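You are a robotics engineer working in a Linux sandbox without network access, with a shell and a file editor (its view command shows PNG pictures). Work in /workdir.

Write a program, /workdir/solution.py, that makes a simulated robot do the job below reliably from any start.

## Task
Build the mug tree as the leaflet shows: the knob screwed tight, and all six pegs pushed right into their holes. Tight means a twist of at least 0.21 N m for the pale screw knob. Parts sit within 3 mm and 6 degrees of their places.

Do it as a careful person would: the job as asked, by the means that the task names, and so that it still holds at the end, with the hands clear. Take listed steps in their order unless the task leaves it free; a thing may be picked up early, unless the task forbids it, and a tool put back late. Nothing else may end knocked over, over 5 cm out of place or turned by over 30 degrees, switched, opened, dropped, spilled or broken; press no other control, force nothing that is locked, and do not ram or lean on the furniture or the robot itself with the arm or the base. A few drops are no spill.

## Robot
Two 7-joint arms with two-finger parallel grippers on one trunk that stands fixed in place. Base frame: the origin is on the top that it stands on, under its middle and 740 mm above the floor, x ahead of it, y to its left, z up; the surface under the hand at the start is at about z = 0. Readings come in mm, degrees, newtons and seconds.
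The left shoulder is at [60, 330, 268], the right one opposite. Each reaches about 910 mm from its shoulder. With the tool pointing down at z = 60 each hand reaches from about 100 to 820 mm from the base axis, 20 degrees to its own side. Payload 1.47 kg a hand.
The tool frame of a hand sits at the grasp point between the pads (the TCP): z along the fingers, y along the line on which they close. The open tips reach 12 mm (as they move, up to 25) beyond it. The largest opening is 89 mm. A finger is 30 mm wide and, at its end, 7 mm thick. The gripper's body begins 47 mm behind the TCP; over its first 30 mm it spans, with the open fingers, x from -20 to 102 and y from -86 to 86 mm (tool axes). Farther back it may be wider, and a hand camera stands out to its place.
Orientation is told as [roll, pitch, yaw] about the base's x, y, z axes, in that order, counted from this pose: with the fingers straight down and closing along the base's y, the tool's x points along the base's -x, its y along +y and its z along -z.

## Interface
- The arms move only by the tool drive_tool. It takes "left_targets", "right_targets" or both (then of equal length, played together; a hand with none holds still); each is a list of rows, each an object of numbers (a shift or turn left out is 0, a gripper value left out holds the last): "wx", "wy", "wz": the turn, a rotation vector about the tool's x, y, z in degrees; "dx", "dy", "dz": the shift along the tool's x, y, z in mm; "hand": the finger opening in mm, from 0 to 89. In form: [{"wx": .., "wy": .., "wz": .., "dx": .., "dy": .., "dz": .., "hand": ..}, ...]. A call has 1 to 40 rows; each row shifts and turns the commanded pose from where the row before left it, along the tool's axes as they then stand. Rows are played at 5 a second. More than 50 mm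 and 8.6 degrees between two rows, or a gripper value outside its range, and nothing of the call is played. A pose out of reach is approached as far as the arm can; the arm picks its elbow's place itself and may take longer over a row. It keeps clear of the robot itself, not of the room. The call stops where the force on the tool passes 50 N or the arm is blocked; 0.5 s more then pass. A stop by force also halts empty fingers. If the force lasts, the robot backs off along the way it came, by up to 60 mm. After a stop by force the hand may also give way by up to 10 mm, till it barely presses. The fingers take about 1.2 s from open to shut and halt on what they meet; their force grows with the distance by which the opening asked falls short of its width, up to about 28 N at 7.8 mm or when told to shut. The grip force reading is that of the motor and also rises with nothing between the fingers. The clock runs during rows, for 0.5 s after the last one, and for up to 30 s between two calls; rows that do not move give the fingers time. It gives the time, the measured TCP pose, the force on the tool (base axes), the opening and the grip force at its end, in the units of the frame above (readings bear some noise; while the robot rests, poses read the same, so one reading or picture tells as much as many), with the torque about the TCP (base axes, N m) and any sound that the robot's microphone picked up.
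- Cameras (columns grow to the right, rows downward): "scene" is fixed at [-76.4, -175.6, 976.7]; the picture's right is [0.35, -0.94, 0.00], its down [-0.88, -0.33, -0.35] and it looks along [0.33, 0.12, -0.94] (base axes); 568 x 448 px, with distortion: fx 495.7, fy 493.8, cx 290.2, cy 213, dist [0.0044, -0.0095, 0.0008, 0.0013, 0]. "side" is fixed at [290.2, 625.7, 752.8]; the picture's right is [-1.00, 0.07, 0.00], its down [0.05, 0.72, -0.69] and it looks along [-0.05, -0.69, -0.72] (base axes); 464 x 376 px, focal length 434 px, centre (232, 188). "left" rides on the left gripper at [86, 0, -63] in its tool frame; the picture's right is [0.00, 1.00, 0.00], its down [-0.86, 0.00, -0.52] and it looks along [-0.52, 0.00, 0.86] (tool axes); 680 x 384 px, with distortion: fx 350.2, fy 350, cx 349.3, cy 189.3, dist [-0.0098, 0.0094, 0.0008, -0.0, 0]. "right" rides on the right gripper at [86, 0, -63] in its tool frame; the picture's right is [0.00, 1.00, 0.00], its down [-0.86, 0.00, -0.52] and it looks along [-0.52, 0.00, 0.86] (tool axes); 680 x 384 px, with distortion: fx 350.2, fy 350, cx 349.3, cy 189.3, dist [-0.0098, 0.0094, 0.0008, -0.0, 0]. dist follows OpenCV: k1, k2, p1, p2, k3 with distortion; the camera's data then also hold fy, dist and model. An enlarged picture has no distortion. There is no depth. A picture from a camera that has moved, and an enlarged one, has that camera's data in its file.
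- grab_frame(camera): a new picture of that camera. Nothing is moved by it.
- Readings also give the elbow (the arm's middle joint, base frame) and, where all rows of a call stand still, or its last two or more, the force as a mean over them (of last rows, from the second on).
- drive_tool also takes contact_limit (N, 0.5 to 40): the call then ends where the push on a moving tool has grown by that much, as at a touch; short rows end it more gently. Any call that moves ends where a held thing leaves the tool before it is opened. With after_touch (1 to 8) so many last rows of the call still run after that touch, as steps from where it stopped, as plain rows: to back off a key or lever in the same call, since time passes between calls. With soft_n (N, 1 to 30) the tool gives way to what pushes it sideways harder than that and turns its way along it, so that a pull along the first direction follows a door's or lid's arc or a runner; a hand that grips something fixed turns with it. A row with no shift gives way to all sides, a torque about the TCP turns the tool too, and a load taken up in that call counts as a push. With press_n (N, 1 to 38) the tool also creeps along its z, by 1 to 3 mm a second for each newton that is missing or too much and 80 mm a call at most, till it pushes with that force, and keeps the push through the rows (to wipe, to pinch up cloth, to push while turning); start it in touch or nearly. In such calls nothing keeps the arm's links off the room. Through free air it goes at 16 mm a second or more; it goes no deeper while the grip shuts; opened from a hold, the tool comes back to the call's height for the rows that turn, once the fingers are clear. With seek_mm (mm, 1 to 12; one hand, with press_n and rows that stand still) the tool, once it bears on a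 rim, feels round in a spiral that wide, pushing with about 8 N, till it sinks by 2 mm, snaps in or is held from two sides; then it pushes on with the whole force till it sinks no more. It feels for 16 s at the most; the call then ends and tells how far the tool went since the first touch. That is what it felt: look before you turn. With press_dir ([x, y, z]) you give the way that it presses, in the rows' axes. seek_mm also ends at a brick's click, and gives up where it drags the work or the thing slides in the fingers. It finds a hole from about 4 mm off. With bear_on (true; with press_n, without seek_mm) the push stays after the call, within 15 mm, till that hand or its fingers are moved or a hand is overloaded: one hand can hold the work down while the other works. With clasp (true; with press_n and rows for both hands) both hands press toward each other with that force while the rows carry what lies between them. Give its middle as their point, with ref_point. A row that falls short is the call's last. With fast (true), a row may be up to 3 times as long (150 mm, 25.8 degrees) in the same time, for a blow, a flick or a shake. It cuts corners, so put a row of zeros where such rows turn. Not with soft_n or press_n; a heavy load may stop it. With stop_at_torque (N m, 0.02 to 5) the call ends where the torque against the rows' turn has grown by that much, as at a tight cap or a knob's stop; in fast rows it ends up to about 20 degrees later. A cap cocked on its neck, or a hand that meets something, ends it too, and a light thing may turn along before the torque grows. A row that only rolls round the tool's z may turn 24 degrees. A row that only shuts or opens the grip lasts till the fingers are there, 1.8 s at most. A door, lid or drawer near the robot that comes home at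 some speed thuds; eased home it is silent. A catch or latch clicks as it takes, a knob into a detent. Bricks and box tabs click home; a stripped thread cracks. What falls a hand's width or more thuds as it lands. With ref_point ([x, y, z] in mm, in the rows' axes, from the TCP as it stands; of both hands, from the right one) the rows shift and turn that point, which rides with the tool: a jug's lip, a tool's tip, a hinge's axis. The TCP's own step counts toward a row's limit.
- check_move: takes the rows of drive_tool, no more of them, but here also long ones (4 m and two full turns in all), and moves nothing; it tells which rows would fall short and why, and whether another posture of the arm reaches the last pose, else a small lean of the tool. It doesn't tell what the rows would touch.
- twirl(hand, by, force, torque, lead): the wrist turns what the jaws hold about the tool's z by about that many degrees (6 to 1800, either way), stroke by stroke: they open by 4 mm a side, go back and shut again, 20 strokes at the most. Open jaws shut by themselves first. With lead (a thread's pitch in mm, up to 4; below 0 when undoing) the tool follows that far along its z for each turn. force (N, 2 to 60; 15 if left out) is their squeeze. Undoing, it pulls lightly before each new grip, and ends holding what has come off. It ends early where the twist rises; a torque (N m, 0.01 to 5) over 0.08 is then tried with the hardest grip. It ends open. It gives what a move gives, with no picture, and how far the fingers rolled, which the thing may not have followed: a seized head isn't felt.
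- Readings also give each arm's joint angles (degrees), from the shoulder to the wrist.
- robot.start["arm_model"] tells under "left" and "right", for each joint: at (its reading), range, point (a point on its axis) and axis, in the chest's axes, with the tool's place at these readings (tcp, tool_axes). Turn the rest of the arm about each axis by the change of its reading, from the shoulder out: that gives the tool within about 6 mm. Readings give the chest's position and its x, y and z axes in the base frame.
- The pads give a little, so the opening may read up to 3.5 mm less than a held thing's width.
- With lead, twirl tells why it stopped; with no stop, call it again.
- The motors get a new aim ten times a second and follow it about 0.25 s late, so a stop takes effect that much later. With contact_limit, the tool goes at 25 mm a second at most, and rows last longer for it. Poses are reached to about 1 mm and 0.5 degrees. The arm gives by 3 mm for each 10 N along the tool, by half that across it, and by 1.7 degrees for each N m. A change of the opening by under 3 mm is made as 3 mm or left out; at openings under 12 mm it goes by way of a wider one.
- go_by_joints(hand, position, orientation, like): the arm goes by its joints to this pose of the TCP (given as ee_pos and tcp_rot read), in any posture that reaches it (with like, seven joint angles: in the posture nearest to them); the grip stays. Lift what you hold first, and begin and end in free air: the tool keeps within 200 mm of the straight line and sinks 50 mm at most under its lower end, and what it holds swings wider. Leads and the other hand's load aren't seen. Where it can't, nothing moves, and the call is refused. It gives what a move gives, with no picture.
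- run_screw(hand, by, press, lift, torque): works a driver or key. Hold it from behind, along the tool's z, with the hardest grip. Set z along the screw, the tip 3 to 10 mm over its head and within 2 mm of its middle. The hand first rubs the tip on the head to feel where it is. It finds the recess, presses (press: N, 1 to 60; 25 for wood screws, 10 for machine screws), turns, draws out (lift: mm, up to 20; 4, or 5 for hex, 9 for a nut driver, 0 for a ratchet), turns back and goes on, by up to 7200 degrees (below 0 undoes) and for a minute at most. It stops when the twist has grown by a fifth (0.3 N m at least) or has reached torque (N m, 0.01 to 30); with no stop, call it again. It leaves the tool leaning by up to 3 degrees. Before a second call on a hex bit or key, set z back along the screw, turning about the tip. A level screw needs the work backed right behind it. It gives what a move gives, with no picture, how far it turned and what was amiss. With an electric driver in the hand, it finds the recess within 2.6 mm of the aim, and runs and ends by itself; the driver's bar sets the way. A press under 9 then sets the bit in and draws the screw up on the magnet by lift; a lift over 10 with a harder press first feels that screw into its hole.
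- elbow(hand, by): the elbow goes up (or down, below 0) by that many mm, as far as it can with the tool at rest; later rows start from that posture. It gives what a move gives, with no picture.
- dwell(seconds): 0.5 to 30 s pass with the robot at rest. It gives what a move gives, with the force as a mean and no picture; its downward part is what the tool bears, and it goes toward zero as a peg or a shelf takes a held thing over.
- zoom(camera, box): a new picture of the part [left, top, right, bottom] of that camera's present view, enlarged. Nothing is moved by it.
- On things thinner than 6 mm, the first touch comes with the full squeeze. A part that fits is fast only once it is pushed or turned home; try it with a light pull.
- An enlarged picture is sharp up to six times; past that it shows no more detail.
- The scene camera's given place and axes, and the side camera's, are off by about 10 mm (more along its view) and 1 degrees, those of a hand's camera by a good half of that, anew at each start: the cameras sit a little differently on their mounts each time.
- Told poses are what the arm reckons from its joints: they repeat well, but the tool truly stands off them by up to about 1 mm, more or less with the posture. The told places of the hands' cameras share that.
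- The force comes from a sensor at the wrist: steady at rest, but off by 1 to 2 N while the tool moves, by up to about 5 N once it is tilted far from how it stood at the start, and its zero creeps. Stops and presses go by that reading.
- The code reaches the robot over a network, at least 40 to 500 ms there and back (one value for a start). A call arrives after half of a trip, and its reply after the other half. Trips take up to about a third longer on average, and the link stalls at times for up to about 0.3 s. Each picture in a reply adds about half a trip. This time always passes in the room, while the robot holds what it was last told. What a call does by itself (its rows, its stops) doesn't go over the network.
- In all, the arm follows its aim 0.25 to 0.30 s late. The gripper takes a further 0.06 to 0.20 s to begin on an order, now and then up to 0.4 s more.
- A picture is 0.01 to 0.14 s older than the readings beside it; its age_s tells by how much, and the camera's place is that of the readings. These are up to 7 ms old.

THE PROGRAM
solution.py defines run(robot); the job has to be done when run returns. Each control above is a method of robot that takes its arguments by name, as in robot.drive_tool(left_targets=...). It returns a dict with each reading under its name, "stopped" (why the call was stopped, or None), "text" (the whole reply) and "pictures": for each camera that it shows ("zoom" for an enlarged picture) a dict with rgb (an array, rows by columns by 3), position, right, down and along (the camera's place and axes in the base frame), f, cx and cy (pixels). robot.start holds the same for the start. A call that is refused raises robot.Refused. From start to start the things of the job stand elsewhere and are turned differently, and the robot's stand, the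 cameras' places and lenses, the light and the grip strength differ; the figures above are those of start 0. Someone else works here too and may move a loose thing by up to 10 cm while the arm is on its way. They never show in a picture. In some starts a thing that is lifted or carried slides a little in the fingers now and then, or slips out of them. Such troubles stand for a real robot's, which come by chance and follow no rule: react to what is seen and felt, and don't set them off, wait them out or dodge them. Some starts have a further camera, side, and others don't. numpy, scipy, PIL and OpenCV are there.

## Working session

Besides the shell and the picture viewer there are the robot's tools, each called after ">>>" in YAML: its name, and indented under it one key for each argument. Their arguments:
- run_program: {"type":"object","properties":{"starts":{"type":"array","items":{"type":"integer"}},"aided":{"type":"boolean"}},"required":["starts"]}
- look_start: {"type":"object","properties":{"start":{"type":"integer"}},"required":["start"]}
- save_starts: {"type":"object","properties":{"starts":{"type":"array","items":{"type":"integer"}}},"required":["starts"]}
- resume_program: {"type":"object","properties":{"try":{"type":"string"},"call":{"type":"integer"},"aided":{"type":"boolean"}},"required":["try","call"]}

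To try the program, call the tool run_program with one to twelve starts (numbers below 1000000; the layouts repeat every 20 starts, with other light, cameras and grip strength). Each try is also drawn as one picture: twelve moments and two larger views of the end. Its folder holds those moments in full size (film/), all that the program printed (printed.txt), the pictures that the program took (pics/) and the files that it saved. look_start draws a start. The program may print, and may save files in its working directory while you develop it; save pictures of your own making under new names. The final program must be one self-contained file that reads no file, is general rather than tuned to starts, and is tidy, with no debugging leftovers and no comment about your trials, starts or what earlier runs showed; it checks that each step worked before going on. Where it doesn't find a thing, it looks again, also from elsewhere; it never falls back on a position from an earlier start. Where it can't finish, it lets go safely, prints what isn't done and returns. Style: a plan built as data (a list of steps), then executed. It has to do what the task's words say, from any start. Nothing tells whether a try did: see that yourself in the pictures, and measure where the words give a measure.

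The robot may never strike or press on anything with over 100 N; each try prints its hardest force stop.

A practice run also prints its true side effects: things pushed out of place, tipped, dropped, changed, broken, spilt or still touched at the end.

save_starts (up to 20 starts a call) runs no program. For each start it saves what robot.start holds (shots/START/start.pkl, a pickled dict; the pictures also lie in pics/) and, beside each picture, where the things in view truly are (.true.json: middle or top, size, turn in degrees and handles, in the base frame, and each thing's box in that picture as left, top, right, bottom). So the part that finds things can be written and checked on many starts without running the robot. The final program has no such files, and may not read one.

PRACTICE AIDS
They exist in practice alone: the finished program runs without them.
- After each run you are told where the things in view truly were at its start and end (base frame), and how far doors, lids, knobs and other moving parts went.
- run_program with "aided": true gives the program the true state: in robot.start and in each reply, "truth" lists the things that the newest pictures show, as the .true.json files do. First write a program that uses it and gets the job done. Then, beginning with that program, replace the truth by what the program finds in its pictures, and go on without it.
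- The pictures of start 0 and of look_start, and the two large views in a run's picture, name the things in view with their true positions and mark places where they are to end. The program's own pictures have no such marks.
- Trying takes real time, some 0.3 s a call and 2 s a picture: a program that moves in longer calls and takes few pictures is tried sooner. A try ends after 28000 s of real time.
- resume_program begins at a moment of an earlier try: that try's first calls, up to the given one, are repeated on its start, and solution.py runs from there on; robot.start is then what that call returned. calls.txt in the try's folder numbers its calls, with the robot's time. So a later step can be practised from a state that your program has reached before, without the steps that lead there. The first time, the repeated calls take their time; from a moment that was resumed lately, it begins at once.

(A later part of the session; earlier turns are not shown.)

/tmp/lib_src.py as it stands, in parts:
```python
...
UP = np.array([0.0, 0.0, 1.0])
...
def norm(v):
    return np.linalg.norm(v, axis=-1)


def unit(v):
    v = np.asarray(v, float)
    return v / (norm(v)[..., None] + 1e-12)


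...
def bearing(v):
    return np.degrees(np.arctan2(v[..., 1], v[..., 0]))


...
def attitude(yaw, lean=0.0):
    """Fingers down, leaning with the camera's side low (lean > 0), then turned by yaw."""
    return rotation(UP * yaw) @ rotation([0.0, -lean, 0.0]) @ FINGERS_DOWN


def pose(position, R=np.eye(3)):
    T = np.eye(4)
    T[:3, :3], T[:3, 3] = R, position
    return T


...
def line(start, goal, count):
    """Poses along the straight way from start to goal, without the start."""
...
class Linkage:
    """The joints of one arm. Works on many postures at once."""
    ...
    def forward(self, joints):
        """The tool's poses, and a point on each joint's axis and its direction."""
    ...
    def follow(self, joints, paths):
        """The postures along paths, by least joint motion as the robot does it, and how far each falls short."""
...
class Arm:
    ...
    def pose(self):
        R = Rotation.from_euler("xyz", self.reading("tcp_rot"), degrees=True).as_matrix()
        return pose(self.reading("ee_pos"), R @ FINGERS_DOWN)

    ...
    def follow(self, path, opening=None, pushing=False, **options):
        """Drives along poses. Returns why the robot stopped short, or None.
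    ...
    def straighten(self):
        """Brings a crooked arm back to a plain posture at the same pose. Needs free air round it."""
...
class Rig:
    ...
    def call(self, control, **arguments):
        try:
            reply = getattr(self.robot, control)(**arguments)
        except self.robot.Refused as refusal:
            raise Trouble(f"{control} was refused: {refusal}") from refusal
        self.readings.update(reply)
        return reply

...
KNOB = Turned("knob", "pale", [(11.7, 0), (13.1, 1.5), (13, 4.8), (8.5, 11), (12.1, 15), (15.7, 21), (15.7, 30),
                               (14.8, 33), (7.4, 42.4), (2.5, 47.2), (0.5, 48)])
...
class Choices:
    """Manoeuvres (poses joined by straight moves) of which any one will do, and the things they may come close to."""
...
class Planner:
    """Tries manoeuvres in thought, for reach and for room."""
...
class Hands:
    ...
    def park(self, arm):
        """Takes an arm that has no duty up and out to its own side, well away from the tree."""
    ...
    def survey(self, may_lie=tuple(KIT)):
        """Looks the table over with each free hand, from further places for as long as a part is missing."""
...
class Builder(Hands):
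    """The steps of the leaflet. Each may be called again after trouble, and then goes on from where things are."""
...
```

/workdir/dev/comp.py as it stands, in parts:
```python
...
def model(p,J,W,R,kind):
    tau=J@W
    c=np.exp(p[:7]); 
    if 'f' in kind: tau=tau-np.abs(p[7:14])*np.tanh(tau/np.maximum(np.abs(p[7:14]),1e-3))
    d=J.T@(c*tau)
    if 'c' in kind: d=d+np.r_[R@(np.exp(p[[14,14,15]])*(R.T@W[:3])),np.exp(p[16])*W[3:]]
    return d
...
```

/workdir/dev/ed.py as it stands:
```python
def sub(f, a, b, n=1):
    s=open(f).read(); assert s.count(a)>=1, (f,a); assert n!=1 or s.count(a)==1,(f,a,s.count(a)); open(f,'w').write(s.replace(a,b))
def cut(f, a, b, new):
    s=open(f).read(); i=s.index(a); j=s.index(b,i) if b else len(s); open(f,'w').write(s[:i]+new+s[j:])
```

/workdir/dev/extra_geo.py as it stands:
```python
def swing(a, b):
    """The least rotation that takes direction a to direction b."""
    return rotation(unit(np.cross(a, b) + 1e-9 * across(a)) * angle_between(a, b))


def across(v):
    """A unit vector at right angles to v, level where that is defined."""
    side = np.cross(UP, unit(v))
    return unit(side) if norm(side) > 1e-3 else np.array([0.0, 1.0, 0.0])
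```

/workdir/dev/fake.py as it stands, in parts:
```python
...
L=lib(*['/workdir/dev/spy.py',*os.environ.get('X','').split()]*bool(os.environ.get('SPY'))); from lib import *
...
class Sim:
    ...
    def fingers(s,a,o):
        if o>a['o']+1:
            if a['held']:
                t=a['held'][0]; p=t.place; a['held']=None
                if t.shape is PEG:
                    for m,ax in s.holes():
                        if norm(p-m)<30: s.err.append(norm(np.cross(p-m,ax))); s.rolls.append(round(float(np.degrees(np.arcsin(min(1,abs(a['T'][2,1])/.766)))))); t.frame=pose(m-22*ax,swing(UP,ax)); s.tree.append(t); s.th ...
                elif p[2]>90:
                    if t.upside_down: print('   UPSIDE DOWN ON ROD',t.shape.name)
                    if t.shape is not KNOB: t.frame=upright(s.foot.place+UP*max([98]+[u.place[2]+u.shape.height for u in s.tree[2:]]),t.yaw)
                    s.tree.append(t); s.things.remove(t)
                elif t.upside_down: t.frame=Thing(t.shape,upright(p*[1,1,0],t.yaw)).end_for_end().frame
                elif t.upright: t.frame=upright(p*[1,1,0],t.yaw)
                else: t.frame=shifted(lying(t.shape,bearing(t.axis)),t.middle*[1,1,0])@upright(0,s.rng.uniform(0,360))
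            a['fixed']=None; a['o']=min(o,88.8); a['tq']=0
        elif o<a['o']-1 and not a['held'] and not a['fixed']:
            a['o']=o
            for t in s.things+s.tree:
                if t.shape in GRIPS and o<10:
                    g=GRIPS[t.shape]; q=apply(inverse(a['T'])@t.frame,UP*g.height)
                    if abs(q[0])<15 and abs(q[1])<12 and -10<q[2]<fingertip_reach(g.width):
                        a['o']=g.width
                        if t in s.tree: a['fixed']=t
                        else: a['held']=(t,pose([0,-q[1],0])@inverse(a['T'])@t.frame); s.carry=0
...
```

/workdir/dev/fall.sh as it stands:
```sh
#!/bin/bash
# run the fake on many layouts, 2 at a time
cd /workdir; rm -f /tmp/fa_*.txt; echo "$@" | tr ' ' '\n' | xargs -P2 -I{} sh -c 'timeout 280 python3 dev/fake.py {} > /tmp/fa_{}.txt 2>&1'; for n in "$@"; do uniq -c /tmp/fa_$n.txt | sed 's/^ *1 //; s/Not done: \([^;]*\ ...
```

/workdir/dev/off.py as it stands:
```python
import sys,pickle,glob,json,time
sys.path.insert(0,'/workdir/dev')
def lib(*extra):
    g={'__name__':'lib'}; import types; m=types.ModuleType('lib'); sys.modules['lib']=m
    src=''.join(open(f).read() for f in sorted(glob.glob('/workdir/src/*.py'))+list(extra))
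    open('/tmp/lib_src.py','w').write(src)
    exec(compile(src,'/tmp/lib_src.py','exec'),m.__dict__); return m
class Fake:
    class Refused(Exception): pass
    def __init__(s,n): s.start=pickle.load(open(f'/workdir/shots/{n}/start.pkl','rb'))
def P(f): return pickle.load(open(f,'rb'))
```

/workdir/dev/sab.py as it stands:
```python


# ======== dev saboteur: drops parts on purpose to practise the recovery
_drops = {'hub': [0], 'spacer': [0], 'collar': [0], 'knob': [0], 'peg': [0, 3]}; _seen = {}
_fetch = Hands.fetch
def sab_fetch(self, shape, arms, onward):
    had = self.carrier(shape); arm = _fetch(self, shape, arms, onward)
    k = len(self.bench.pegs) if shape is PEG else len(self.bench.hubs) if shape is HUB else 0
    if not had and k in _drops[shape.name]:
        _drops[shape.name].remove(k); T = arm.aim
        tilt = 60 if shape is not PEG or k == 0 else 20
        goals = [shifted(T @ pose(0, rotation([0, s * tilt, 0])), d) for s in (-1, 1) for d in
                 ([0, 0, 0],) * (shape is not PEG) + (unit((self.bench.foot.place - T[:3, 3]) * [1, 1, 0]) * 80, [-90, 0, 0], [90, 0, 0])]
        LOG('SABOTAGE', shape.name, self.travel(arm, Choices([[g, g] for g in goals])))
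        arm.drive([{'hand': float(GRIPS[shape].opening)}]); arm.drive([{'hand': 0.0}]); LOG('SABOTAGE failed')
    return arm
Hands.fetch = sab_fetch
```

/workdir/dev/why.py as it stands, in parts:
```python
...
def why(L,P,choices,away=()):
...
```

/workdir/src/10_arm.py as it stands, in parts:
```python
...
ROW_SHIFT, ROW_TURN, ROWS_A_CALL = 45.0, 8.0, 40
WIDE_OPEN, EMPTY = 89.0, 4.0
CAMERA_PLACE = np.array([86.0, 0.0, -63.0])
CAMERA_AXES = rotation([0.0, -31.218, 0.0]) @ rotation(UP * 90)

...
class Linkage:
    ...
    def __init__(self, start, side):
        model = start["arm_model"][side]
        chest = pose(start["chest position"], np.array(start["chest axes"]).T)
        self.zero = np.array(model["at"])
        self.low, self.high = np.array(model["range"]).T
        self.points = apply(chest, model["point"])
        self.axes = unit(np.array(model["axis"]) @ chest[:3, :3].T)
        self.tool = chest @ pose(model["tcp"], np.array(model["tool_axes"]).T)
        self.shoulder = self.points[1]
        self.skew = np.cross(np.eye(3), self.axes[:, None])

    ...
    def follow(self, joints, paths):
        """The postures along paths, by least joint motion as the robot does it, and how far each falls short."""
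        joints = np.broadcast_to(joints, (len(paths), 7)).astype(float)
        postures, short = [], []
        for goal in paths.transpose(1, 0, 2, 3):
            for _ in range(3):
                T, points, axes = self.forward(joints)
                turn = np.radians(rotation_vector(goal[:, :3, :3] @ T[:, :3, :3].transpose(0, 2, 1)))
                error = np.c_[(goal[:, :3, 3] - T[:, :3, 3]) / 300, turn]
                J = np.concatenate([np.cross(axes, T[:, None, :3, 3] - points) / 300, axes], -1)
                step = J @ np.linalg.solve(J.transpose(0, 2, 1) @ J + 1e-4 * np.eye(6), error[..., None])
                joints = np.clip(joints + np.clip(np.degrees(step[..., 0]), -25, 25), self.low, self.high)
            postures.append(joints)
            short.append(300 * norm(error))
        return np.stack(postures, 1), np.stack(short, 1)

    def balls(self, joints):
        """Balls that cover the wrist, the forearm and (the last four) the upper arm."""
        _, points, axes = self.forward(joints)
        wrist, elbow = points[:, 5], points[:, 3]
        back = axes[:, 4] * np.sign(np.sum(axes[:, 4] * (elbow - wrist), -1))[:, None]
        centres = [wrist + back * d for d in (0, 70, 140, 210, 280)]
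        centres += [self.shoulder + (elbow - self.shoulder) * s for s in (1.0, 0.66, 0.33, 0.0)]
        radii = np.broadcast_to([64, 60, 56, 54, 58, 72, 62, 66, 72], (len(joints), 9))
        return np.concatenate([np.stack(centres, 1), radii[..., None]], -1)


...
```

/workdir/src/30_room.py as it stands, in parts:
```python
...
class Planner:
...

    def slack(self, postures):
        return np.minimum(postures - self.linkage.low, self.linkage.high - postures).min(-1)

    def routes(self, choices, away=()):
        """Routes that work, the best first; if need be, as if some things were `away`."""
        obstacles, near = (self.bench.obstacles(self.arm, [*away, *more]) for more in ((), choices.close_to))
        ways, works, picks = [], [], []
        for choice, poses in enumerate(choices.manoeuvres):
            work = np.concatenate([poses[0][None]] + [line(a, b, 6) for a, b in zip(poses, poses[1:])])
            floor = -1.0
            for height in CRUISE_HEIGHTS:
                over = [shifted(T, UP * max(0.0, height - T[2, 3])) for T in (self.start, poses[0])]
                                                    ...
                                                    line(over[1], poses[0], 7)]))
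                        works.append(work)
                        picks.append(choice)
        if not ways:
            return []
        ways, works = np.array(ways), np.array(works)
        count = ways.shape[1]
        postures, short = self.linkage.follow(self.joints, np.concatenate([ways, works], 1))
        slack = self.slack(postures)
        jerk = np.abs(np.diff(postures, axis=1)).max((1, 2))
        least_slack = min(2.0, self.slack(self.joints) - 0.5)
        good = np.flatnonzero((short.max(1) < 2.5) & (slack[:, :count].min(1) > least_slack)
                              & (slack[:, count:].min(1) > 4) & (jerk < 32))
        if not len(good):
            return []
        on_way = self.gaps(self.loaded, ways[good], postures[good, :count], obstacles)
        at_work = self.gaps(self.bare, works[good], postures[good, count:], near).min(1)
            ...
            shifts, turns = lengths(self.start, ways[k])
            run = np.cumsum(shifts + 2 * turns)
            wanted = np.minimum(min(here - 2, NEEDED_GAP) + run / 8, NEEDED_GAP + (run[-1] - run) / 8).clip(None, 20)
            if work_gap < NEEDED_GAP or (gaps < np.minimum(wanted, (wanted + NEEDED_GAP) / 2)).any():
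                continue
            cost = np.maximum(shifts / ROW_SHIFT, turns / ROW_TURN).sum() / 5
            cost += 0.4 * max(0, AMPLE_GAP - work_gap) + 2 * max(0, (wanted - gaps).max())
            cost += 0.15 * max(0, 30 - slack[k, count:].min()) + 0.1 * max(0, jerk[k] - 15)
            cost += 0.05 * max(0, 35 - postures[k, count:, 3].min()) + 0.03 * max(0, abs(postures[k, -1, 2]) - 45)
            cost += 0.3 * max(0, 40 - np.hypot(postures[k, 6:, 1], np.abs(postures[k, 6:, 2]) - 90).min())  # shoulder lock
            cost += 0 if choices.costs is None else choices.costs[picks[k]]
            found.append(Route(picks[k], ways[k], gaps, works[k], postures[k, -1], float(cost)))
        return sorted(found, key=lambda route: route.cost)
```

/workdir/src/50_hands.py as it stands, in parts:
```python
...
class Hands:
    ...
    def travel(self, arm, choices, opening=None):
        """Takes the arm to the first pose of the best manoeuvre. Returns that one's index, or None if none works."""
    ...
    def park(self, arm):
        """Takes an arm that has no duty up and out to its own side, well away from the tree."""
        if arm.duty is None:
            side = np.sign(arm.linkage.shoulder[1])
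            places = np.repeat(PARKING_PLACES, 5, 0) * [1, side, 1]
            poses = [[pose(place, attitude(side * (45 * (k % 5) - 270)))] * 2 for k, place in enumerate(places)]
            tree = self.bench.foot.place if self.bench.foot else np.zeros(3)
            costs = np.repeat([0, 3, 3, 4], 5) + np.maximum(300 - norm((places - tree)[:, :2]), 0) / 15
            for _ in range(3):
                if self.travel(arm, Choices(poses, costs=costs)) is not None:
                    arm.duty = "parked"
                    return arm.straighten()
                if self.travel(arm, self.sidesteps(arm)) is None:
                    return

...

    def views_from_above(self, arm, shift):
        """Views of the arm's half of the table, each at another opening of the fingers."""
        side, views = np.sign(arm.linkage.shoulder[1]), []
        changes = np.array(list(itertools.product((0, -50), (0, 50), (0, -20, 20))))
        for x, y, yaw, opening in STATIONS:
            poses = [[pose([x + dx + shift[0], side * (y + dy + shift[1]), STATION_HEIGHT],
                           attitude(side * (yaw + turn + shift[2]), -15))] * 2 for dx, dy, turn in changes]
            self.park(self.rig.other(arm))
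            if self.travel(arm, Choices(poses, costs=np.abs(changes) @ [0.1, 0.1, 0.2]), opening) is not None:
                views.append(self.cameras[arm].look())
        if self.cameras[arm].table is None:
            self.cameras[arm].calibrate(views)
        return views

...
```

```bash
cd /workdir; cat /tmp/fa_4.txt; DROP=peg FAR=150 timeout -s INT 100 python3 dev/fake.py 8 2>&1 | tail -22
```

```text
== layout 4 
    start = choices.manoeuvres[self.go(arm, choices)][0] @ arm.load.frame
                               ~~~~~~~^^^^^^^^^^^^^^
  File "/tmp/lib_src.py", line 1553, in go
    choice = self.travel(arm, choices, opening)
  File "/tmp/lib_src.py", line 1542, in travel
    stopped = arm.follow(resample(arm.aim, route.path, steps), opening)
  File "/tmp/lib_src.py", line 310, in follow
    reply = self.drive(rows_for(self.aim, part, opening), **options)
  File "/tmp/lib_src.py", line 295, in drive
    reply = self.rig.call("drive_tool", **{f"{self.side}_targets": rows}, **options)
  File "/tmp/lib_src.py", line 392, in call
    reply = getattr(self.robot, control)(**arguments)
  File "/workdir/dev/fake.py", line 123, in drive_tool
    s.drop=None; a['held']=None; a['o']=0; stop='left the tool'; y=s.rng.uniform(0,360); t.frame=shifted(Thing(t.shape,upright(0,y)).end_for_end().frame if os.environ.get('FLIP') else lying(t.shape,y)@upright(0,y*7),s.spot(t)); print('   DROPPED to',t.middle)
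                                                                                                                                                                                                                        ~~~~~~^^^
  File "/workdir/dev/fake.py", line 143, in spot
    if s.obst([u for u in s.things if u is t or t.shape is u.shape is PEG and t.upright and t.place[2]<9],t.shape is not PEG or t.place[2]>9).gap(np.r_[p+UP*70,0][None]*[1,1,0,0]+[0,0,22,0])[0]>(45 if t.shape is not PEG else 60) and -40<p[0]<680 and abs(p[1])<560 and norm(p[:2]-[60,330])>110 and norm(p[:2]-[60,-330])>110: return p
       ~~~~~~~~~~~~~~~~~~~~~~~~~~~~~~~~~~~~~~~~~~~~~~~~~~~~~~~~~~~~~~~~~~~~~~~~~~~~~~~~~~~~~~~~~~~~~~~~~~~~~~~~~~~~~~~~~~~~~~~~~~~~~~~~~~~~~~~~~~^^^^^^^^^^^^^^^^^^^^^^^^^^^^^^^^^^^^^^^^^^^^^
  File "/tmp/lib_src.py", line 1119, in gap
    out, over = np.hypot(x - cx, y - cy) - r, np.maximum(z - top, bottom - z)
                ~~~~~~~~^^^^^^^^^^^^^^^^
KeyboardInterrupt
```

```bash
cd /workdir; sed -i 's/(45 if t.shape is not PEG else 60)/(45 if t.shape is not PEG else 52)/' dev/fake.py; (DROP=peg FAR=150 dev/fall.sh 4 8 1 13) 2>&1
```

```text
== layout 4 
   DROPPED to [ 121.9 -104.4    7.8]
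lower peg 1: the peg slipped out of the fingers
   [30, 68, 105, 140, 172, 246, 352, 460, 509, 559, 604, 655, 728, 738] calls 442 pics 103 gap (3.6, 'right ball15 [440.   4.   5.] table t=697') j3 85 err 0.3 rolls [89, 88, 90, 70, 89, 88] cpu 60
== layout 8 
   DROPPED to [ 444.6 -100.7    7.8]
lower peg 1: the peg slipped out of the fingers
   [30, 69, 108, 144, 178, 249, 352, 456, 499, 547, 591, 639, 737, 746] calls 456 pics 106 gap (3.6, 'right ball17 [ 460. -218.    5.] table t=678') j3 114 err 0.3 rolls [90, 90, 89, 70, 70, 90] cpu 6
== layout 1 
   DROPPED to [ 507.6 -167.5    7.8]
lower peg 1: the peg slipped out of the fingers
upper peg 3: the peg is the other way round
   SHORT right [ 26.2  -2.8 -10.4 150.7 -83.    7.   93.3] [[9.4]]
   SHORT right [  26.8   -4.4   -7.6  151.1 -115.9   11.7  128.5] [[4.7]]
   [32, 70, 112, 150, 185, 227, 328, 430, 474, 522, 565, 611, 663, 675] calls 414 pics 98 gap (5.4, 'left ball8 [340.  76.   7.] table t=164') j3 115 err 0.2 rolls [90, 89, 90, 70, 90, 87] cpu 53
== layout 13 
   DROPPED to [310.9  10.1   7.8]
lower peg 1: the peg slipped out of the fingers
upper peg 3: the peg is out of reach
   [31, 72, 110, 147, 181, 228, 331, 442, 486, 532, 564, 618, 725, 734] calls 429 pics 99 gap (5.5, 'left ball15 [399. 461.   7.] table t=159') j3 107 err 0.2 rolls [90, 90, 90, 70, 89, 88] cpu 58
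```

```bash
cd /workdir; grep -v "fit#\|PIC" runs/020_start41/log.txt | grep -B3 -m1 "out of reach" | cut -c1-170; cat > /tmp/t.py <<'EOF'
import sys; sys.argv=['x','1']; sys.path.insert(0,'/workdir/dev')
from fake import *
s=Sim(1); s.noise=np.resize(Sim.noise,s.start['pictures']['left']['rgb'].shape); L.find_wall=lambda v:s.wall
b=Builder(s); b.survey((KNOB,)); print(b.bench.foot.place)
for side in ('left','right'):
    a=s.arm[side]; j=np.array([50,69,23,21,-23,128,-4.]); T=a['lk'].forward(j[None])[0][0]; print(side,T[:3,3])
    if norm(T[:3,3]-[397,-102,168])<40:
        a['j']=j; a['T']=T; b.rig.call('dwell',seconds=1); arm=[x for x in b.rig.arms if x.side==side][0]; arm.aim=arm.pose; arm.duty=None
        tr=b.travel; b.travel=lambda *k:(r:=tr(*k),print(r,arm.pose[:3,3],arm.joints))[0]; b.park(arm); print(arm.duty)
EOF
python3 /tmp/t.py
```

```text
 117.6 l stack>thread>move n1  p[358.6 -36.3 151.4] F[-1.   1.9  1.1] tw0.29 o57.5 J[ 32  39  29  80 -18 102   3]  
 118.8 l thread>sink>move n2 {'contact_limit': 8} p[358.1 -36.9 150. ] F[ 0.   1.2 -0.7] tw-0.01 o57.5 J[ 33  39  29  80 -18 102   2] STOP stopped in row 2 (left hand): t
 120.3 l stack>release>set_fingers n1  p[359.2 -36.  150.9] F[ 0.3  1.3 -0.4] tw-0.00 o82.0 J[ 32  40  29  79 -17 103   2]  
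 122.0 l stack>move n6  p[ 396.8 -102.4  168.1] F[ 0.2  1.5 -0.3] tw0.01 o82.0 J[ 50  69  23  21 -23 128  -4]  ['left hand out of reach, approached as far as the arm can:
[354.  -29.9   0. ]
left [ 395.8 -103.7  165.7]
None [ 395.8 -103.7  165.7] [ 50.  69.  23.  21. -23. 128.  -4.]
1 [370.  -81.7 249.1] [ 54.6  69.3  25.    4.6 -27.8 143.   -6.9]
None [370.  -81.7 249.1] [ 54.6  69.3  25.    4.6 -27.8 143.   -6.9]
1 [340.7 -54.6 329.7] [ 56.   62.3  24.7   2.5 -27.9 151.9  -7. ]
None [340.7 -54.6 329.7] [ 56.   62.3  24.7   2.5 -27.9 151.9  -7. ]
1 [307.7 -22.1 406.9] [ 55.7  52.5  25.6   6.1 -26.1 158.4  -4.6]
None
right [395.9 103.7 165.6]
```

```bash
cd /workdir; cat > /tmp/e7.py <<'EOF'
import sys; sys.path.insert(0,'dev')
from ed import *
cut('src/50_hands.py','''            for _ in range(3):
                if self.travel(arm, Choices(poses, costs=costs))''','    def views_from_above','''            choices = Choices(poses, costs=costs)
            if self.travel(arm, choices) is None and self.detour(arm, choices) is None:
                return
            arm.duty = "parked"
            arm.straighten()

    def detour(self, arm, choices):
        """As travel, but first a little way up or inward, the fingers as they point or turned plumb."""
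        place, inward = arm.aim[:3, 3], unit((arm.linkage.shoulder - arm.aim[:3, 3]) * [1, 1, 0])
        steps = [[pose(place + UP * rise + inward * nearer, R)] * 2 for rise in (0, 100, 200) for nearer in (0, 120)
                 for R in (arm.aim[:3, :3], attitude(bearing(arm.aim[:3, 1]) - 90))]
        routes = Planner(arm, self.bench, load=arm.load).routes(Choices(steps))
        for step, route in {route.choice: route for route in routes}.items():
            if (Planner(arm, self.bench, None, arm.load, (route.work[-1], route.joints)).routes(choices)
                    and self.travel(arm, Choices([steps[step]])) is not None):
                return self.travel(arm, choices)
        return None

''')
EOF
python3 /tmp/e7.py; time python3 /tmp/t.py
```

```text
[354.  -29.9   0. ]
left [ 395.8 -103.7  165.7]
None [ 395.8 -103.7  165.7] [ 50.  69.  23.  21. -23. 128.  -4.]
None
right [395.9 103.7 165.6]
real	0m4.576s
user	0m4.499s
sys	0m0.076s
```

```bash
cd /workdir; cat dev/why.py; cat >> /tmp/t.py <<'EOF'
        from why import why
        place, inward = arm.aim[:3, 3], unit((arm.linkage.shoulder - arm.aim[:3, 3]) * [1, 1, 0])
        steps = [[pose(place + UP * rise + inward * nearer, R)] * 2 for rise in (0, 100, 200) for nearer in (0, 120)
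                 for R in (arm.aim[:3, :3], attitude(bearing(arm.aim[:3, 1]) - 90))]
        print(arm.aim)
        why(L,Planner(arm,b.bench),Choices(steps))
        for r in Planner(arm,b.bench).routes(Choices(steps)): print(r.choice,r.joints,r.cost)
EOF
python3 /tmp/t.py
```

```text
# why(planner, choices): explains failing routes
import numpy as np
def why(L,P,choices,away=()):
    from lib import line,shifted,UP,arc,lengths,CRUISE_HEIGHTS,NEEDED_GAP
    mover=P.arm
    obstacles,near=(P.bench.obstacles(mover,[*away,*m]) for m in ((),choices.close_to))
    for c,poses in enumerate(choices.manoeuvres):
        work=np.concatenate([poses[0][None]]+[line(a,b,6) for a,b in zip(poses,poses[1:])]); out=[]
        for h in CRUISE_HEIGHTS:
            over=[shifted(T,UP*max(0,h-T[2,3])) for T in (P.start,poses[0])]
            for lw in (0,1):
                sw=arc(over[0],over[1],P.linkage.shoulder,lw,22)
                if lengths(over[0],sw)[1].sum()>325: continue
                way=np.concatenate([line(P.start,over[0],6),sw,line(over[1],poses[0],7)]); n=len(way)
                po,sh=P.linkage.follow(P.joints,np.concatenate([way,work])[None]); sl=P.slack(po)
                if sh.max()>2.5 or sl.min()<2:
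                    k=int(np.argmax((sh[0]>2.5)|(sl[0]<2))); j=np.minimum(po[0,k]-P.linkage.low,P.linkage.high-po[0,k]).argmin(); out.append(f'J{j+1}@{k}'); continue
                jerk=np.abs(np.diff(po,axis=1)).max()
                g=P.gaps(P.loaded,way[None],po[:,:n],obstacles)[0]; w=P.gaps(P.bare,work[None],po[:,n:],near)[0]
                out.append(f'[j{jerk:.0f} way{g.min():.0f}@{g.argmin()} end{g[-1]:.0f} work{w.min():.0f}]')
        print(c,poses[0][:3,3].round(),' '.join(out))
[354.  -29.9   0. ]
left [ 395.8 -103.7  165.7]
None [ 395.8 -103.7  165.7] [ 50.  69.  23.  21. -23. 128.  -4.]
None
[[   0.4   -0.9   -0.3  395.8]
 [  -0.7   -0.5    0.5 -103.7]
 [  -0.6    0.    -0.8  165.7]
 [   0.     0.     0.     1. ]]
0 [ 396. -104.  166.] [j0 way61@0 end61 work61] [j0 way61@0 end61 work61] J4@1 J4@1 J4@0 J4@0 J4@0 J4@0
1 [ 396. -104.  166.] J4@6 J4@1 J4@0 J4@0
2 [322.  -9. 166.] J4@6 J4@6 J4@1 J4@1 J4@0 J4@0 J4@0 J4@0
3 [322.  -9. 166.] J4@6 J4@1 J4@0 J4@0
4 [ 396. -104.  266.] J4@8 J4@8 J4@1 J4@1 J4@0 J4@0 J4@0 J4@0
5 [ 396. -104.  266.] J4@6 J4@1 J4@0 J4@0
6 [322.  -9. 266.] J4@9 J4@9 J4@1 J4@1 J4@0 J4@0 J4@0 J4@0
7 [322.  -9. 266.] J4@6 J4@1 J4@0 J4@0
8 [ 396. -104.  366.] J4@7 J4@7 J4@1 J4@1 J4@0 J4@0 J4@0 J4@0
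9 [ 396. -104.  366.] J4@9 J4@1 J4@0 J4@0
10 [322.  -9. 366.] J4@10 J4@10 J4@1 J4@1 J4@0 J4@0 J4@0 J4@0
11 [322.  -9. 366.] J4@6 J4@1 J4@0 J4@0
0 [ 50.1  69.2  23.1  20.7 -23.1 128.2  -4.1] 1.6685898127704377
0 [ 50.1  69.2  23.1  20.7 -23.1 128.2  -4.1] 1.6685898127704377
right [395.9 103.7 165.6]
```

```bash
cd /workdir; python3 - <<'EOF'
import sys; sys.path.insert(0,'/workdir/dev')
from off import *
lib(); from lib import *
lk=Linkage(Fake(1).start,'left')
for j4 in range(-3,70,6):
    T,p,a=lk.forward(np.array([[50,69,23,j4,-23,128,-4.]])); print(j4, round(float(norm(p[0,5]-lk.shoulder)),1))
EOF
grep -v "fit#\|PIC" runs/020_start41/log.txt | grep -A3 -m1 "out of reach" | cut -c1-400;  grep -h "out of reach, appr" runs/0*/log.txt | cut -c1-150
```

```text
-3 632.5
3 639.2
9 644.1
15 647.3
21 648.8
27 648.5
33 646.4
39 642.5
45 636.9
51 629.6
57 620.6
63 609.8
69 597.5
 122.0 l stack>move n6  p[ 396.8 -102.4  168.1] F[ 0.2  1.5 -0.3] tw0.01 o82.0 J[ 50  69  23  21 -23 128  -4]  ['left hand out of reach, approached as far as the arm can: row 5 (row 5: the arm is stretched; short by 22.0 mm and 0.0 degrees)']
 122.0 ===== long spacer onto the rod
 122.0 !!!!! NoWay the spacer is out of reach
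 122.0 !!!!! NoWay the spacer is out of reach
 377.5 r press_foot>go>travel n31  p[265.5 -84.3 159.2] F[-0.4  0.7 -0.1] tw-0.00 o60.0 J[ 35 -48  26 177  62  22 124]  ["right hand out of reach, app
 122.0 l stack>move n6  p[ 396.8 -102.4  168.1] F[ 0.2  1.5 -0.3] tw0.01 o82.0 J[ 50  69  23  21 -23 128  -4]  ['left hand out of reach, approached as
```

```bash
cd /workdir; cat > /tmp/e8.py <<'EOF'
import sys; sys.path.insert(0,'dev')
from ed import *
sub('src/10_arm.py','''        self.low, self.high = np.array(model["range"]).T
''','''        self.low, self.high = np.array(model["range"], float).T
        self.low[3] = STRAIGHT_ELBOW
''')
sub('src/10_arm.py','''WIDE_OPEN, EMPTY = 89.0, 4.0
''','''WIDE_OPEN, EMPTY = 89.0, 4.0
STRAIGHT_ELBOW = 27.0
''')
sub('src/30_room.py','''            cost += 0.05 * max(0, 35 - postures[k, count:, 3].min()) + 0.03 * max(0, abs(postures[k, -1, 2]) - 45)
''','''            cost += 0.03 * max(0, abs(postures[k, -1, 2]) - 45)
''')
EOF
python3 /tmp/e8.py; python3 /tmp/t.py | head -8; dev/fall.sh 7 13 14 17 9 11
```

```text
[354.  -29.9   0. ]
left [ 395.8 -103.7  165.7]
None [ 395.8 -103.7  165.7] [ 50.  69.  23.  21. -23. 128.  -4.]
None
[[   0.4   -0.9   -0.3  395.8]
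 [  -0.7   -0.5    0.5 -103.7]
 [  -0.6    0.    -0.8  165.7]
 [   0.     0.     0.     1. ]]
== layout 7 
lower peg 1: the right arm finds no way
   [32, 72, 110, 163, 197, 240, 339, 393, 442, 495, 529, 574, 627, 638] calls 370 pics 87 gap (-14.9, 'left ball29 [ -1.  75. 408.] cyl t=286') j3 128 err 0.2 rolls [89, 88, 90, 70, 70, 89] cpu 53
== layout 13 
   [31, 72, 110, 147, 181, 223, 326, 371, 416, 462, 493, 546, 594, 608] calls 359 pics 85 gap (5.5, 'left ball15 [399. 461.   7.] table t=159') j3 107 err 0.3 rolls [90, 89, 89, 89, 90, 89] cpu 50
== layout 14 
   [28, 67, 107, 144, 178, 280, 378, 421, 470, 520, 564, 611, 660, 674] calls 401 pics 93 gap (5.4, 'right ball17 [365. -27.   7.] table t=157') j3 80 err 0.2 rolls [90, 89, 70, 70, 70, 89] cpu 72
== layout 17 
   [28, 67, 106, 143, 178, 283, 381, 435, 486, 537, 579, 627, 675, 685] calls 409 pics 93 gap (1.5, 'left ball12 [308. -11.  39.] cyl t=233') j3 47 err 0.1 rolls [88, 90, 90, 88, 89, 89] cpu 72
== layout 9 
   [32, 71, 109, 148, 183, 256, 358, 400, 451, 496, 541, 589, 637, 648] calls 391 pics 90 gap (4.2, 'right ball12 [ 235. -281.  110.] cyl t=476') j3 73 err 0.2 rolls [90, 70, 70, 70, 88, 90] cpu 59
== layout 11 
   [30, 69, 107, 146, 243, 290, 391, 438, 482, 531, 574, 622, 669, 681] calls 404 pics 93 gap (5.5, 'right ball8 [269. 244.   7.] table t=223') j3 119 err 0.2 rolls [90, 90, 89, 89, 88, 88] cpu 75Traceback (most recent call last):
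  File "/tmp/t.py", line 15, in <module>
    why(L,Planner(arm,b.bench),Choices(steps))
    ~~~^^^^^^^^^^^^^^^^^^^^^^^^^^^^^^^^^^^^^^^
  File "/workdir/dev/why.py", line 21, in why
    print(c,poses[0][:3,3].round(),' '.join(out))
    ~~~~~^^^^^^^^^^^^^^^^^^^^^^^^^^^^^^^^^^^^^^^^
BrokenPipeError: [Errno 32] Broken pipe
Exception ignored on flushing sys.stdout:
BrokenPipeError: [Errno 32] Broken pipe
```

```bash
cd /workdir; python3 /tmp/t.py | sed -n '9,30p' | cut -c1-150; SPY=1 python3 dev/fake.py 7 >/dev/null; grep -v "fit#" /tmp/spy7/log.txt | awk '$1>=195 && $1<=300' | sed -E 's/ +/ /g; s/F\[[^]]*\] tw[-0-9.]+//' | cut -c1-150 | grep -v "PIC"
```

```text
0 [ 396. -104.  166.] J4@0 J4@0 J4@0 J4@0 J4@0 J4@0 J4@0 J4@0
1 [ 396. -104.  166.] J4@0 J4@0 J4@0 J4@0
2 [322.  -9. 166.] J4@0 J4@0 J4@0 J4@0 J4@0 J4@0 J4@0 J4@0
3 [322.  -9. 166.] J4@0 J4@0 J4@0 J4@0
4 [ 396. -104.  266.] J4@0 J4@0 J4@0 J4@0 J4@0 J4@0 J4@0 J4@0
5 [ 396. -104.  266.] J4@0 J4@0 J4@0 J4@0
6 [322.  -9. 266.] J4@0 J4@0 J4@0 J4@0 J4@0 J4@0 J4@0 J4@0
7 [322.  -9. 266.] J4@0 J4@0 J4@0 J4@0
8 [ 396. -104.  366.] J4@0 J4@0 J4@0 J4@0 J4@0 J4@0 J4@0 J4@0
9 [ 396. -104.  366.] J4@0 J4@0 J4@0 J4@0
10 [322.  -9. 366.] J4@0 J4@0 J4@0 J4@0 J4@0 J4@0 J4@0 J4@0
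11 [322.  -9. 366.] J4@0 J4@0 J4@0 J4@0
right [395.9 103.7 165.6]
 196.8 l stack>move n6 p[ 334.3 281.2 365.5]  o60.0 J[-51 -52 34 125 27 101 1] 
 196.8 ===== knob onto its thread
 199.6 l grasp_options>park>travel n10 p[ 140. 569.9 410.2]  o60.0 J[-56 -41 -8 121 -6 100 -64] 
 204.3 l take>go>travel n19 p[ 423.1 158.2 130. ]  o55.0 J[-63 -44 81 136 50 64 63] 
 205.7 l take>steer>move n3 p[ 423.1 158.1 97.2]  o55.0 J[-66 -44 88 137 54 59 61] 
 208.6 l take>steer>move n3 {'contact_limit': 5} p[ 423. 158.1 45.1]  o55.0 J[-73 -45 100 138 61 53 58] 
 209.8 l take>steer>move n2 {'contact_limit': 5} p[ 423. 158. 35.1]  o55.0 J[-75 -45 102 138 62 51 57] 
 211.5 l fetch>take>set_fingers n1 p[ 423. 158. 35.1]  o30.8 J[-75 -45 102 138 62 51 57] 
 213.3 l fetch>take>move n5 p[ 423. 158. 65.1]  o30.8 J[-70 -44 95 138 58 55 59] 
 214.7 l fetch>take>move n3 p[ 423.1 158. 125.1]  o30.8 J[-63 -43 82 136 50 62 63] 
 217.9 l sight_rod>go>travel n12 p[ 372.8 270.8 341.1]  o30.8 J[-53 -47 40 125 28 94 54] 
 218.9 l thread>sight_rod>move n1 p[ 372.8 270.8 340.7]  o30.8 J[-53 -47 40 125 28 94 54] 
 220.5 l thread>sight_rod>move n4 p[ 295.5 291.5 340.7]  o30.8 J[-47 -59 29 134 25 100 49] 
 221.9 l thread>steer>move n3 p[ 333.9 280.4 337.7]  o30.8 J[-49 -54 35 131 27 97 52] 
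 223.2 l thread>steer>move n1 {'contact_limit': 8} p[ 333.8 280.4 326.6]  o30.8 J[-49 -54 35 133 28 95 51] 
 224.2 l thread>steer>move n1 {'contact_limit': 8} p[ 333.9 280.4 319.7]  o30.8 J[-49 -55 36 134 29 95 51] 
 225.6 l thread>sink>move n4 {'contact_limit': 8} p[ 333.9 280.4 314.4]  o30.8 J[-49 -55 36 135 29 94 51] STOP the force on the tool changed by as muc
 232.8 l start_knob n32 p[ 334.5 280.8 311.5]  o30.8 J[ 19 -40 -6 137 -4 83 -158] 
 234.2 l start_knob>move n3 p[ 334.5 280.8 316.5]  o30.8 J[ 19 -40 -6 136 -4 83 -158] 
 235.6 l start_knob>rest n3 p[ 334.5 280.8 316.5]  o30.8 J[ 19 -40 -6 136 -4 83 -158] 
 236.8 l start_knob>move n2 p[ 334.5 280.8 313.5]  o30.8 J[ 19 -40 -6 137 -4 83 -158] 
 238.2 l start_knob>rest n3 p[ 334.5 280.8 313.5]  o30.8 J[ 19 -40 -6 137 -4 83 -158] 
 239.6 l start_knob>release>set_fingers n1 p[ 334.5 280.8 313.5]  o55.0 J[ 19 -40 -6 137 -4 83 -158] 
 239.6 ===== knob tight
 240.6 l tighten_knob>steer>move n1 p[ 334. 280.8 313.7]  o55.0 J[ 19 -40 -6 137 -4 83 -158] 
 246.5 r press_foot>go>travel n24 p[ 429.8 185.1 77.9]  o60.0 J[ 38 56 -5 76 70 85 -133] 
 250.1 r press_foot>steer>move n3 {'contact_limit': 5} p[ 383.7 231.1 52.2]  o60.0 J[ 43 58 -3 78 73 79 -134] 
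 251.7 r press_foot>steer>move n5 {'contact_limit': 4} p[ 383.7 231.1 40. ]  o60.0 J[ 43 59 -3 77 73 78 -135] STOP the force on the tool changed by as
 252.9 r tighten_knob>press_foot>bear_down n2 {'press_n': 20.0, 'press_dir': [-0.93, 0.0, 0.37], 'bear_on': True} p[ 383.7 231.1 40. ]  o60.0 J[ 43 59
 257.3 l tighten_knob>roll n17 p[ 334. 280.8 313.7]  o44.0 J[-77 -76 41 132 44 112 142] 
 262.1 l tighten_knob>roll n17 {'stop_at_torque': 0.12} p[ 334. 280.8 312.5]  o30.8 J[ 20 -40 -7 137 -4 83 -158] 
 266.4 l tighten_knob>roll n17 p[ 334. 280.8 312.5]  o44.0 J[-76 -75 41 132 43 111 143] 
 271.2 l tighten_knob>roll n17 {'stop_at_torque': 0.12} p[ 334. 280.8 311.2]  o30.8 J[ 21 -40 -7 137 -5 83 -157] 
 275.6 l tighten_knob>roll n17 p[ 334. 280.8 311.2]  o44.0 J[-75 -74 42 132 43 111 143] 
 280.4 l tighten_knob>roll n17 {'stop_at_torque': 0.12} p[ 334. 280.8 310. ]  o30.8 J[ 21 -40 -8 138 -5 83 -157] 
 284.8 l tighten_knob>roll n17 p[ 334. 280.8 310. ]  o44.0 J[-74 -74 42 133 43 110 144] 
 289.6 l tighten_knob>roll n17 {'stop_at_torque': 0.12} p[ 334. 280.8 308.7]  o30.8 J[ 22 -40 -9 138 -6 82 -156] 
 293.9 l tighten_knob>roll n17 p[ 334. 280.8 308.7]  o44.0 J[-73 -73 42 133 42 109 145] 
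 298.7 l tighten_knob>roll n17 {'stop_at_torque': 0.12} p[ 334. 280.8 307.5]  o30.8 J[ 23 -41 -9 138 -6 82 -156] 
```

```bash
cd /workdir; cat >> /tmp/t.py <<'EOF'
        po,sh=arm.linkage.follow(arm.joints,line(arm.aim,steps[2][0],12)[None]); print(np.c_[po[0],sh[0]])
EOF
python3 /tmp/t.py | tail -13
```

```text
[[ 34.5  61.5  52.   44.4 -39.1 124.5   7.8 149.4]
 [ 32.3  61.2  53.1  48.9 -38.1 121.3   9.6   0. ]
 [ 28.9  58.9  54.4  55.4 -37.  119.1  11.4   0. ]
 [ 26.   56.9  55.6  60.8 -36.  117.2  12.7   0. ]
 [ 23.3  55.1  56.7  65.6 -35.  115.4  13.8   0. ]
 [ 20.8  53.4  57.8  70.  -34.2 113.9  14.6   0. ]
 [ 18.5  51.7  58.8  74.  -33.4 112.4  15.3   0. ]
 [ 16.3  50.2  59.7  77.8 -32.6 111.   15.9   0. ]
 [ 14.1  48.7  60.7  81.4 -31.9 109.6  16.4   0. ]
 [ 12.   47.2  61.7  84.7 -31.2 108.4  16.8   0. ]
 [  9.9  45.7  62.8  88.  -30.5 107.1  17.1   0. ]
 [  7.8  44.3  63.8  91.1 -29.8 105.9  17.3   0. ]]
right [395.9 103.7 165.6]
```

```bash
cd /workdir; cat > /tmp/e9.py <<'EOF'
import sys; sys.path.insert(0,'dev')
from ed import *
sub('src/10_arm.py','''        joints = np.broadcast_to(joints, (len(paths), 7)).astype(float)
''','''        joints = np.tile(np.clip(joints, self.low, self.high), (len(paths), 1))
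''')
sub('src/10_arm.py','''                joints = np.clip(joints + np.clip(np.degrees(step[..., 0]), -25, 25), self.low, self.high)
''','''                step = np.degrees(step[..., 0])
                joints = np.clip(joints + step / np.maximum(norm(step)[:, None] / 30, 1), self.low, self.high)
''')
EOF
python3 /tmp/e9.py; python3 /tmp/t.py | grep -v "J4@"; grep -n "linkage.follow\|lk'\].follow" src/*.py dev/fake.py | cut -c1-170
```

```text
[354.  -29.9   0. ]
left [ 395.8 -103.7  165.7]
None [ 395.8 -103.7  165.7] [ 50.  69.  23.  21. -23. 128.  -4.]
None
[[   0.4   -0.9   -0.3  395.8]
 [  -0.7   -0.5    0.5 -103.7]
 [  -0.6    0.    -0.8  165.7]
 [   0.     0.     0.     1. ]]
[[ 43.5  58.5  27.4  42.4 -22.2 119.3   0.4   1.1]
 [ 41.   54.3  28.4  50.6 -21.3 116.    1.7   0.1]
 [ 39.   51.   29.2  57.  -20.5 113.4   2.6   0. ]
 [ 37.3  48.1  29.9  62.4 -19.8 111.2   3.1   0. ]
 [ 35.7  45.5  30.5  67.2 -19.2 109.3   3.6   0. ]
 [ 34.3  43.   31.   71.6 -18.5 107.5   3.9   0. ]
 [ 33.   40.7  31.5  75.6 -17.9 105.9   4.    0. ]
 [ 31.8  38.5  31.9  79.3 -17.2 104.4   4.1   0. ]
 [ 30.7  36.3  32.3  82.9 -16.6 103.    4.1   0. ]
 [ 29.6  34.2  32.7  86.2 -16.  101.7   4.1   0. ]
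 [ 28.5  32.1  33.1  89.5 -15.3 100.4   4.    0. ]
 [ 27.5  30.1  33.5  92.5 -14.7  99.2   3.8   0. ]]
right [395.9 103.7 165.6]
src/10_arm.py:220:        wrist = np.abs(self.linkage.follow(self.joints, path[None])[0][0, :, 6])
src/10_arm.py:252:            like = self.linkage.follow(plain, line(start, self.aim, 12)[None])[0][0, -1]
src/30_room.py:126:        postures, short = self.linkage.follow(self.joints, np.concatenate([ways, works], 1))
dev/fake.py:46:        a=s.arm[hand]; j,sh=a['lk'].follow(np.array(like),a['T'][None,None]); s.clock+=2
dev/fake.py:56:        (key,rows),=k.items(); a=s.arm[key.split('_')[0]]; _,short=a['lk'].follow(a['j'],resample(a['T'],s.poses(a,rows),30,6)[None])
dev/fake.py:118:            j,short=a['lk'].follow(a['j'],T[None,None]); a['j']=j[0,0]; a['T']=T; s.j3=max(s.j3,abs(a['j'][2]))
```

```bash
cd /workdir; cat > /tmp/e9.py <<'EOF'
import sys; sys.path.insert(0,'dev')
from ed import *
sub('src/10_arm.py','''        self.low[3] = STRAIGHT_ELBOW
''','')
sub('src/10_arm.py','''        joints = np.tile(np.clip(joints, self.low, self.high), (len(paths), 1))
''','''        joints = np.tile(np.asarray(joints, float), (len(paths), 1))
        joints[:, 3] = np.maximum(joints[:, 3], STRAIGHT_ELBOW + 4)
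''')
sub('src/10_arm.py','STRAIGHT_ELBOW = 27.0','STRAIGHT_ELBOW = 24.0')
sub('src/10_arm.py','''    def balls(self, joints):
        """Balls that cover the wrist''','''    def slack(self, joints):
        """How far the joint that is nearest to an end of its range is from it."""
        return np.minimum(np.minimum(joints - self.low, self.high - joints).min(-1), joints[..., 3] - STRAIGHT_ELBOW)

    def balls(self, joints):
        """Balls that cover the wrist''')
cut('src/30_room.py','    def slack(self','    def routes(','')
sub('src/30_room.py','self.slack(','self.linkage.slack(',0)
EOF
python3 /tmp/e9.py; python3 /tmp/t.py | grep -v "J4@" | head -6;  dev/fall.sh 7 0 12 16
```

```text
[354.  -29.9   0. ]
left [ 395.8 -103.7  165.7]
2 [319.9 429.9 410. ] [-21.1 -35.5   0.  118.3   0.   97.2 -21.1]
parked
[[  1.   0.   0. 320.]
 [  0.  -1.   0. 430.]
== layout 7 
lower peg 1: the right arm finds no way
   [32, 72, 110, 163, 197, 240, 339, 393, 442, 495, 529, 574, 627, 638] calls 370 pics 87 gap (-14.9, 'left ball29 [ -1.  75. 408.] cyl t=286') j3 128 err 0.2 rolls [89, 88, 90, 70, 70, 89] cpu 62
== layout 0 
   [32, 71, 110, 159, 195, 296, 398, 447, 495, 545, 587, 636, 684, 695] calls 419 pics 95 gap (-1.7, 'right ball21 [444.  31.  66.] leaf t=219') j3 88 err 0.2 rolls [89, 89, 45, 90, 90, 90] cpu 88
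== layout 12 
   [30, 68, 107, 154, 188, 230, 333, 383, 434, 484, 527, 574, 621, 635] calls 383 pics 89 gap (5.5, 'right ball15 [442. -82.   7.] table t=168') j3 110 err 0.1 rolls [88, 90, 88, 88, 88, 90] cpu 56
== layout 16 
   [30, 68, 108, 145, 184, 226, 326, 373, 418, 469, 503, 547, 595, 604] calls 360 pics 85 gap (5.4, 'right ball15 [294. 279.   7.] table t=162') j3 82 err 0.2 rolls [88, 90, 88, 90, 70, 70] cpu 56Traceback (most recent call last):
  File "/tmp/t.py", line 15, in <module>
    why(L,Planner(arm,b.bench),Choices(steps))
    ~~~^^^^^^^^^^^^^^^^^^^^^^^^^^^^^^^^^^^^^^^
  File "/workdir/dev/why.py", line 15, in why
    po,sh=P.linkage.follow(P.joints,np.concatenate([way,work])[None]); sl=P.slack(po)
                                                                          ^^^^^^^
AttributeError: 'Planner' object has no attribute 'slack'
```

```bash
cd /workdir; sed -i 's/P.slack(po)/P.linkage.slack(po)/' dev/why.py; sed -i 's/elif p\[2\]>90:$/elif p[2]>90 and norm((p-s.foot.place)[:2])<20:/' dev/fake.py; for n in 2 6; do (SPY=1 X=/workdir/dev/sab.py timeout 400 python3 dev/fake.py $n > /tmp/s$n.txt 2>&1 &) ; done; sleep 200; cat /tmp/s2.txt /tmp/s6.txt | cut -c1-220; grep -h SABO /tmp/spy2/log.txt
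```

```text
== layout 2 
lower hub onto the rod: the hub slipped out of the fingers
long spacer onto the rod: the spacer slipped out of the fingers
   UPSIDE DOWN ON ROD spacer
upper hub onto the rod, its holes between the lower ones: the hub is not where it was
upper hub onto the rod, its holes between the lower ones: the hub is not where it was
upper hub onto the rod, its holes between the lower ones: no hub is to be seen
upper hub onto the rod, its holes between the lower ones: no hub is to be seen
upper hub onto the rod, its holes between the lower ones: no hub is to be seen
upper hub onto the rod, its holes between the lower ones: no hub is to be seen
upper hub onto the rod, its holes between the lower ones: no hub is to be seen
upper hub onto the rod, its holes between the lower ones: no hub is to be seen
== layout 6 
lower hub onto the rod: the hub slipped out of the fingers
long spacer onto the rod: the spacer slipped out of the fingers
   UPSIDE DOWN ON ROD spacer
upper hub onto the rod, its holes between the lower ones: the hub's holes lie otherwise than it seemed
short collar onto the rod: the collar slipped out of the fingers
knob onto its thread: the knob slipped out of the fingers
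The mug tree is built.
[28, 118, 230, 307, 419, 572, 676, 738, 785, 832, 878, 926, 973, 983] real 112 cpu 111
   [28, 118, 230, 307, 419, 572, 676, 738, 785, 832, 878, 926, 973, 983] calls 579 pics 135 gap (1.2, 'right ball21 [579. -59.  49.] leaf t=382') j3 101 err 0.2 rolls [90, 88, 90, 70, 70, 70] cpu 111
  48.0 SABOTAGE hub 7
 135.0 SABOTAGE spacer 0
```

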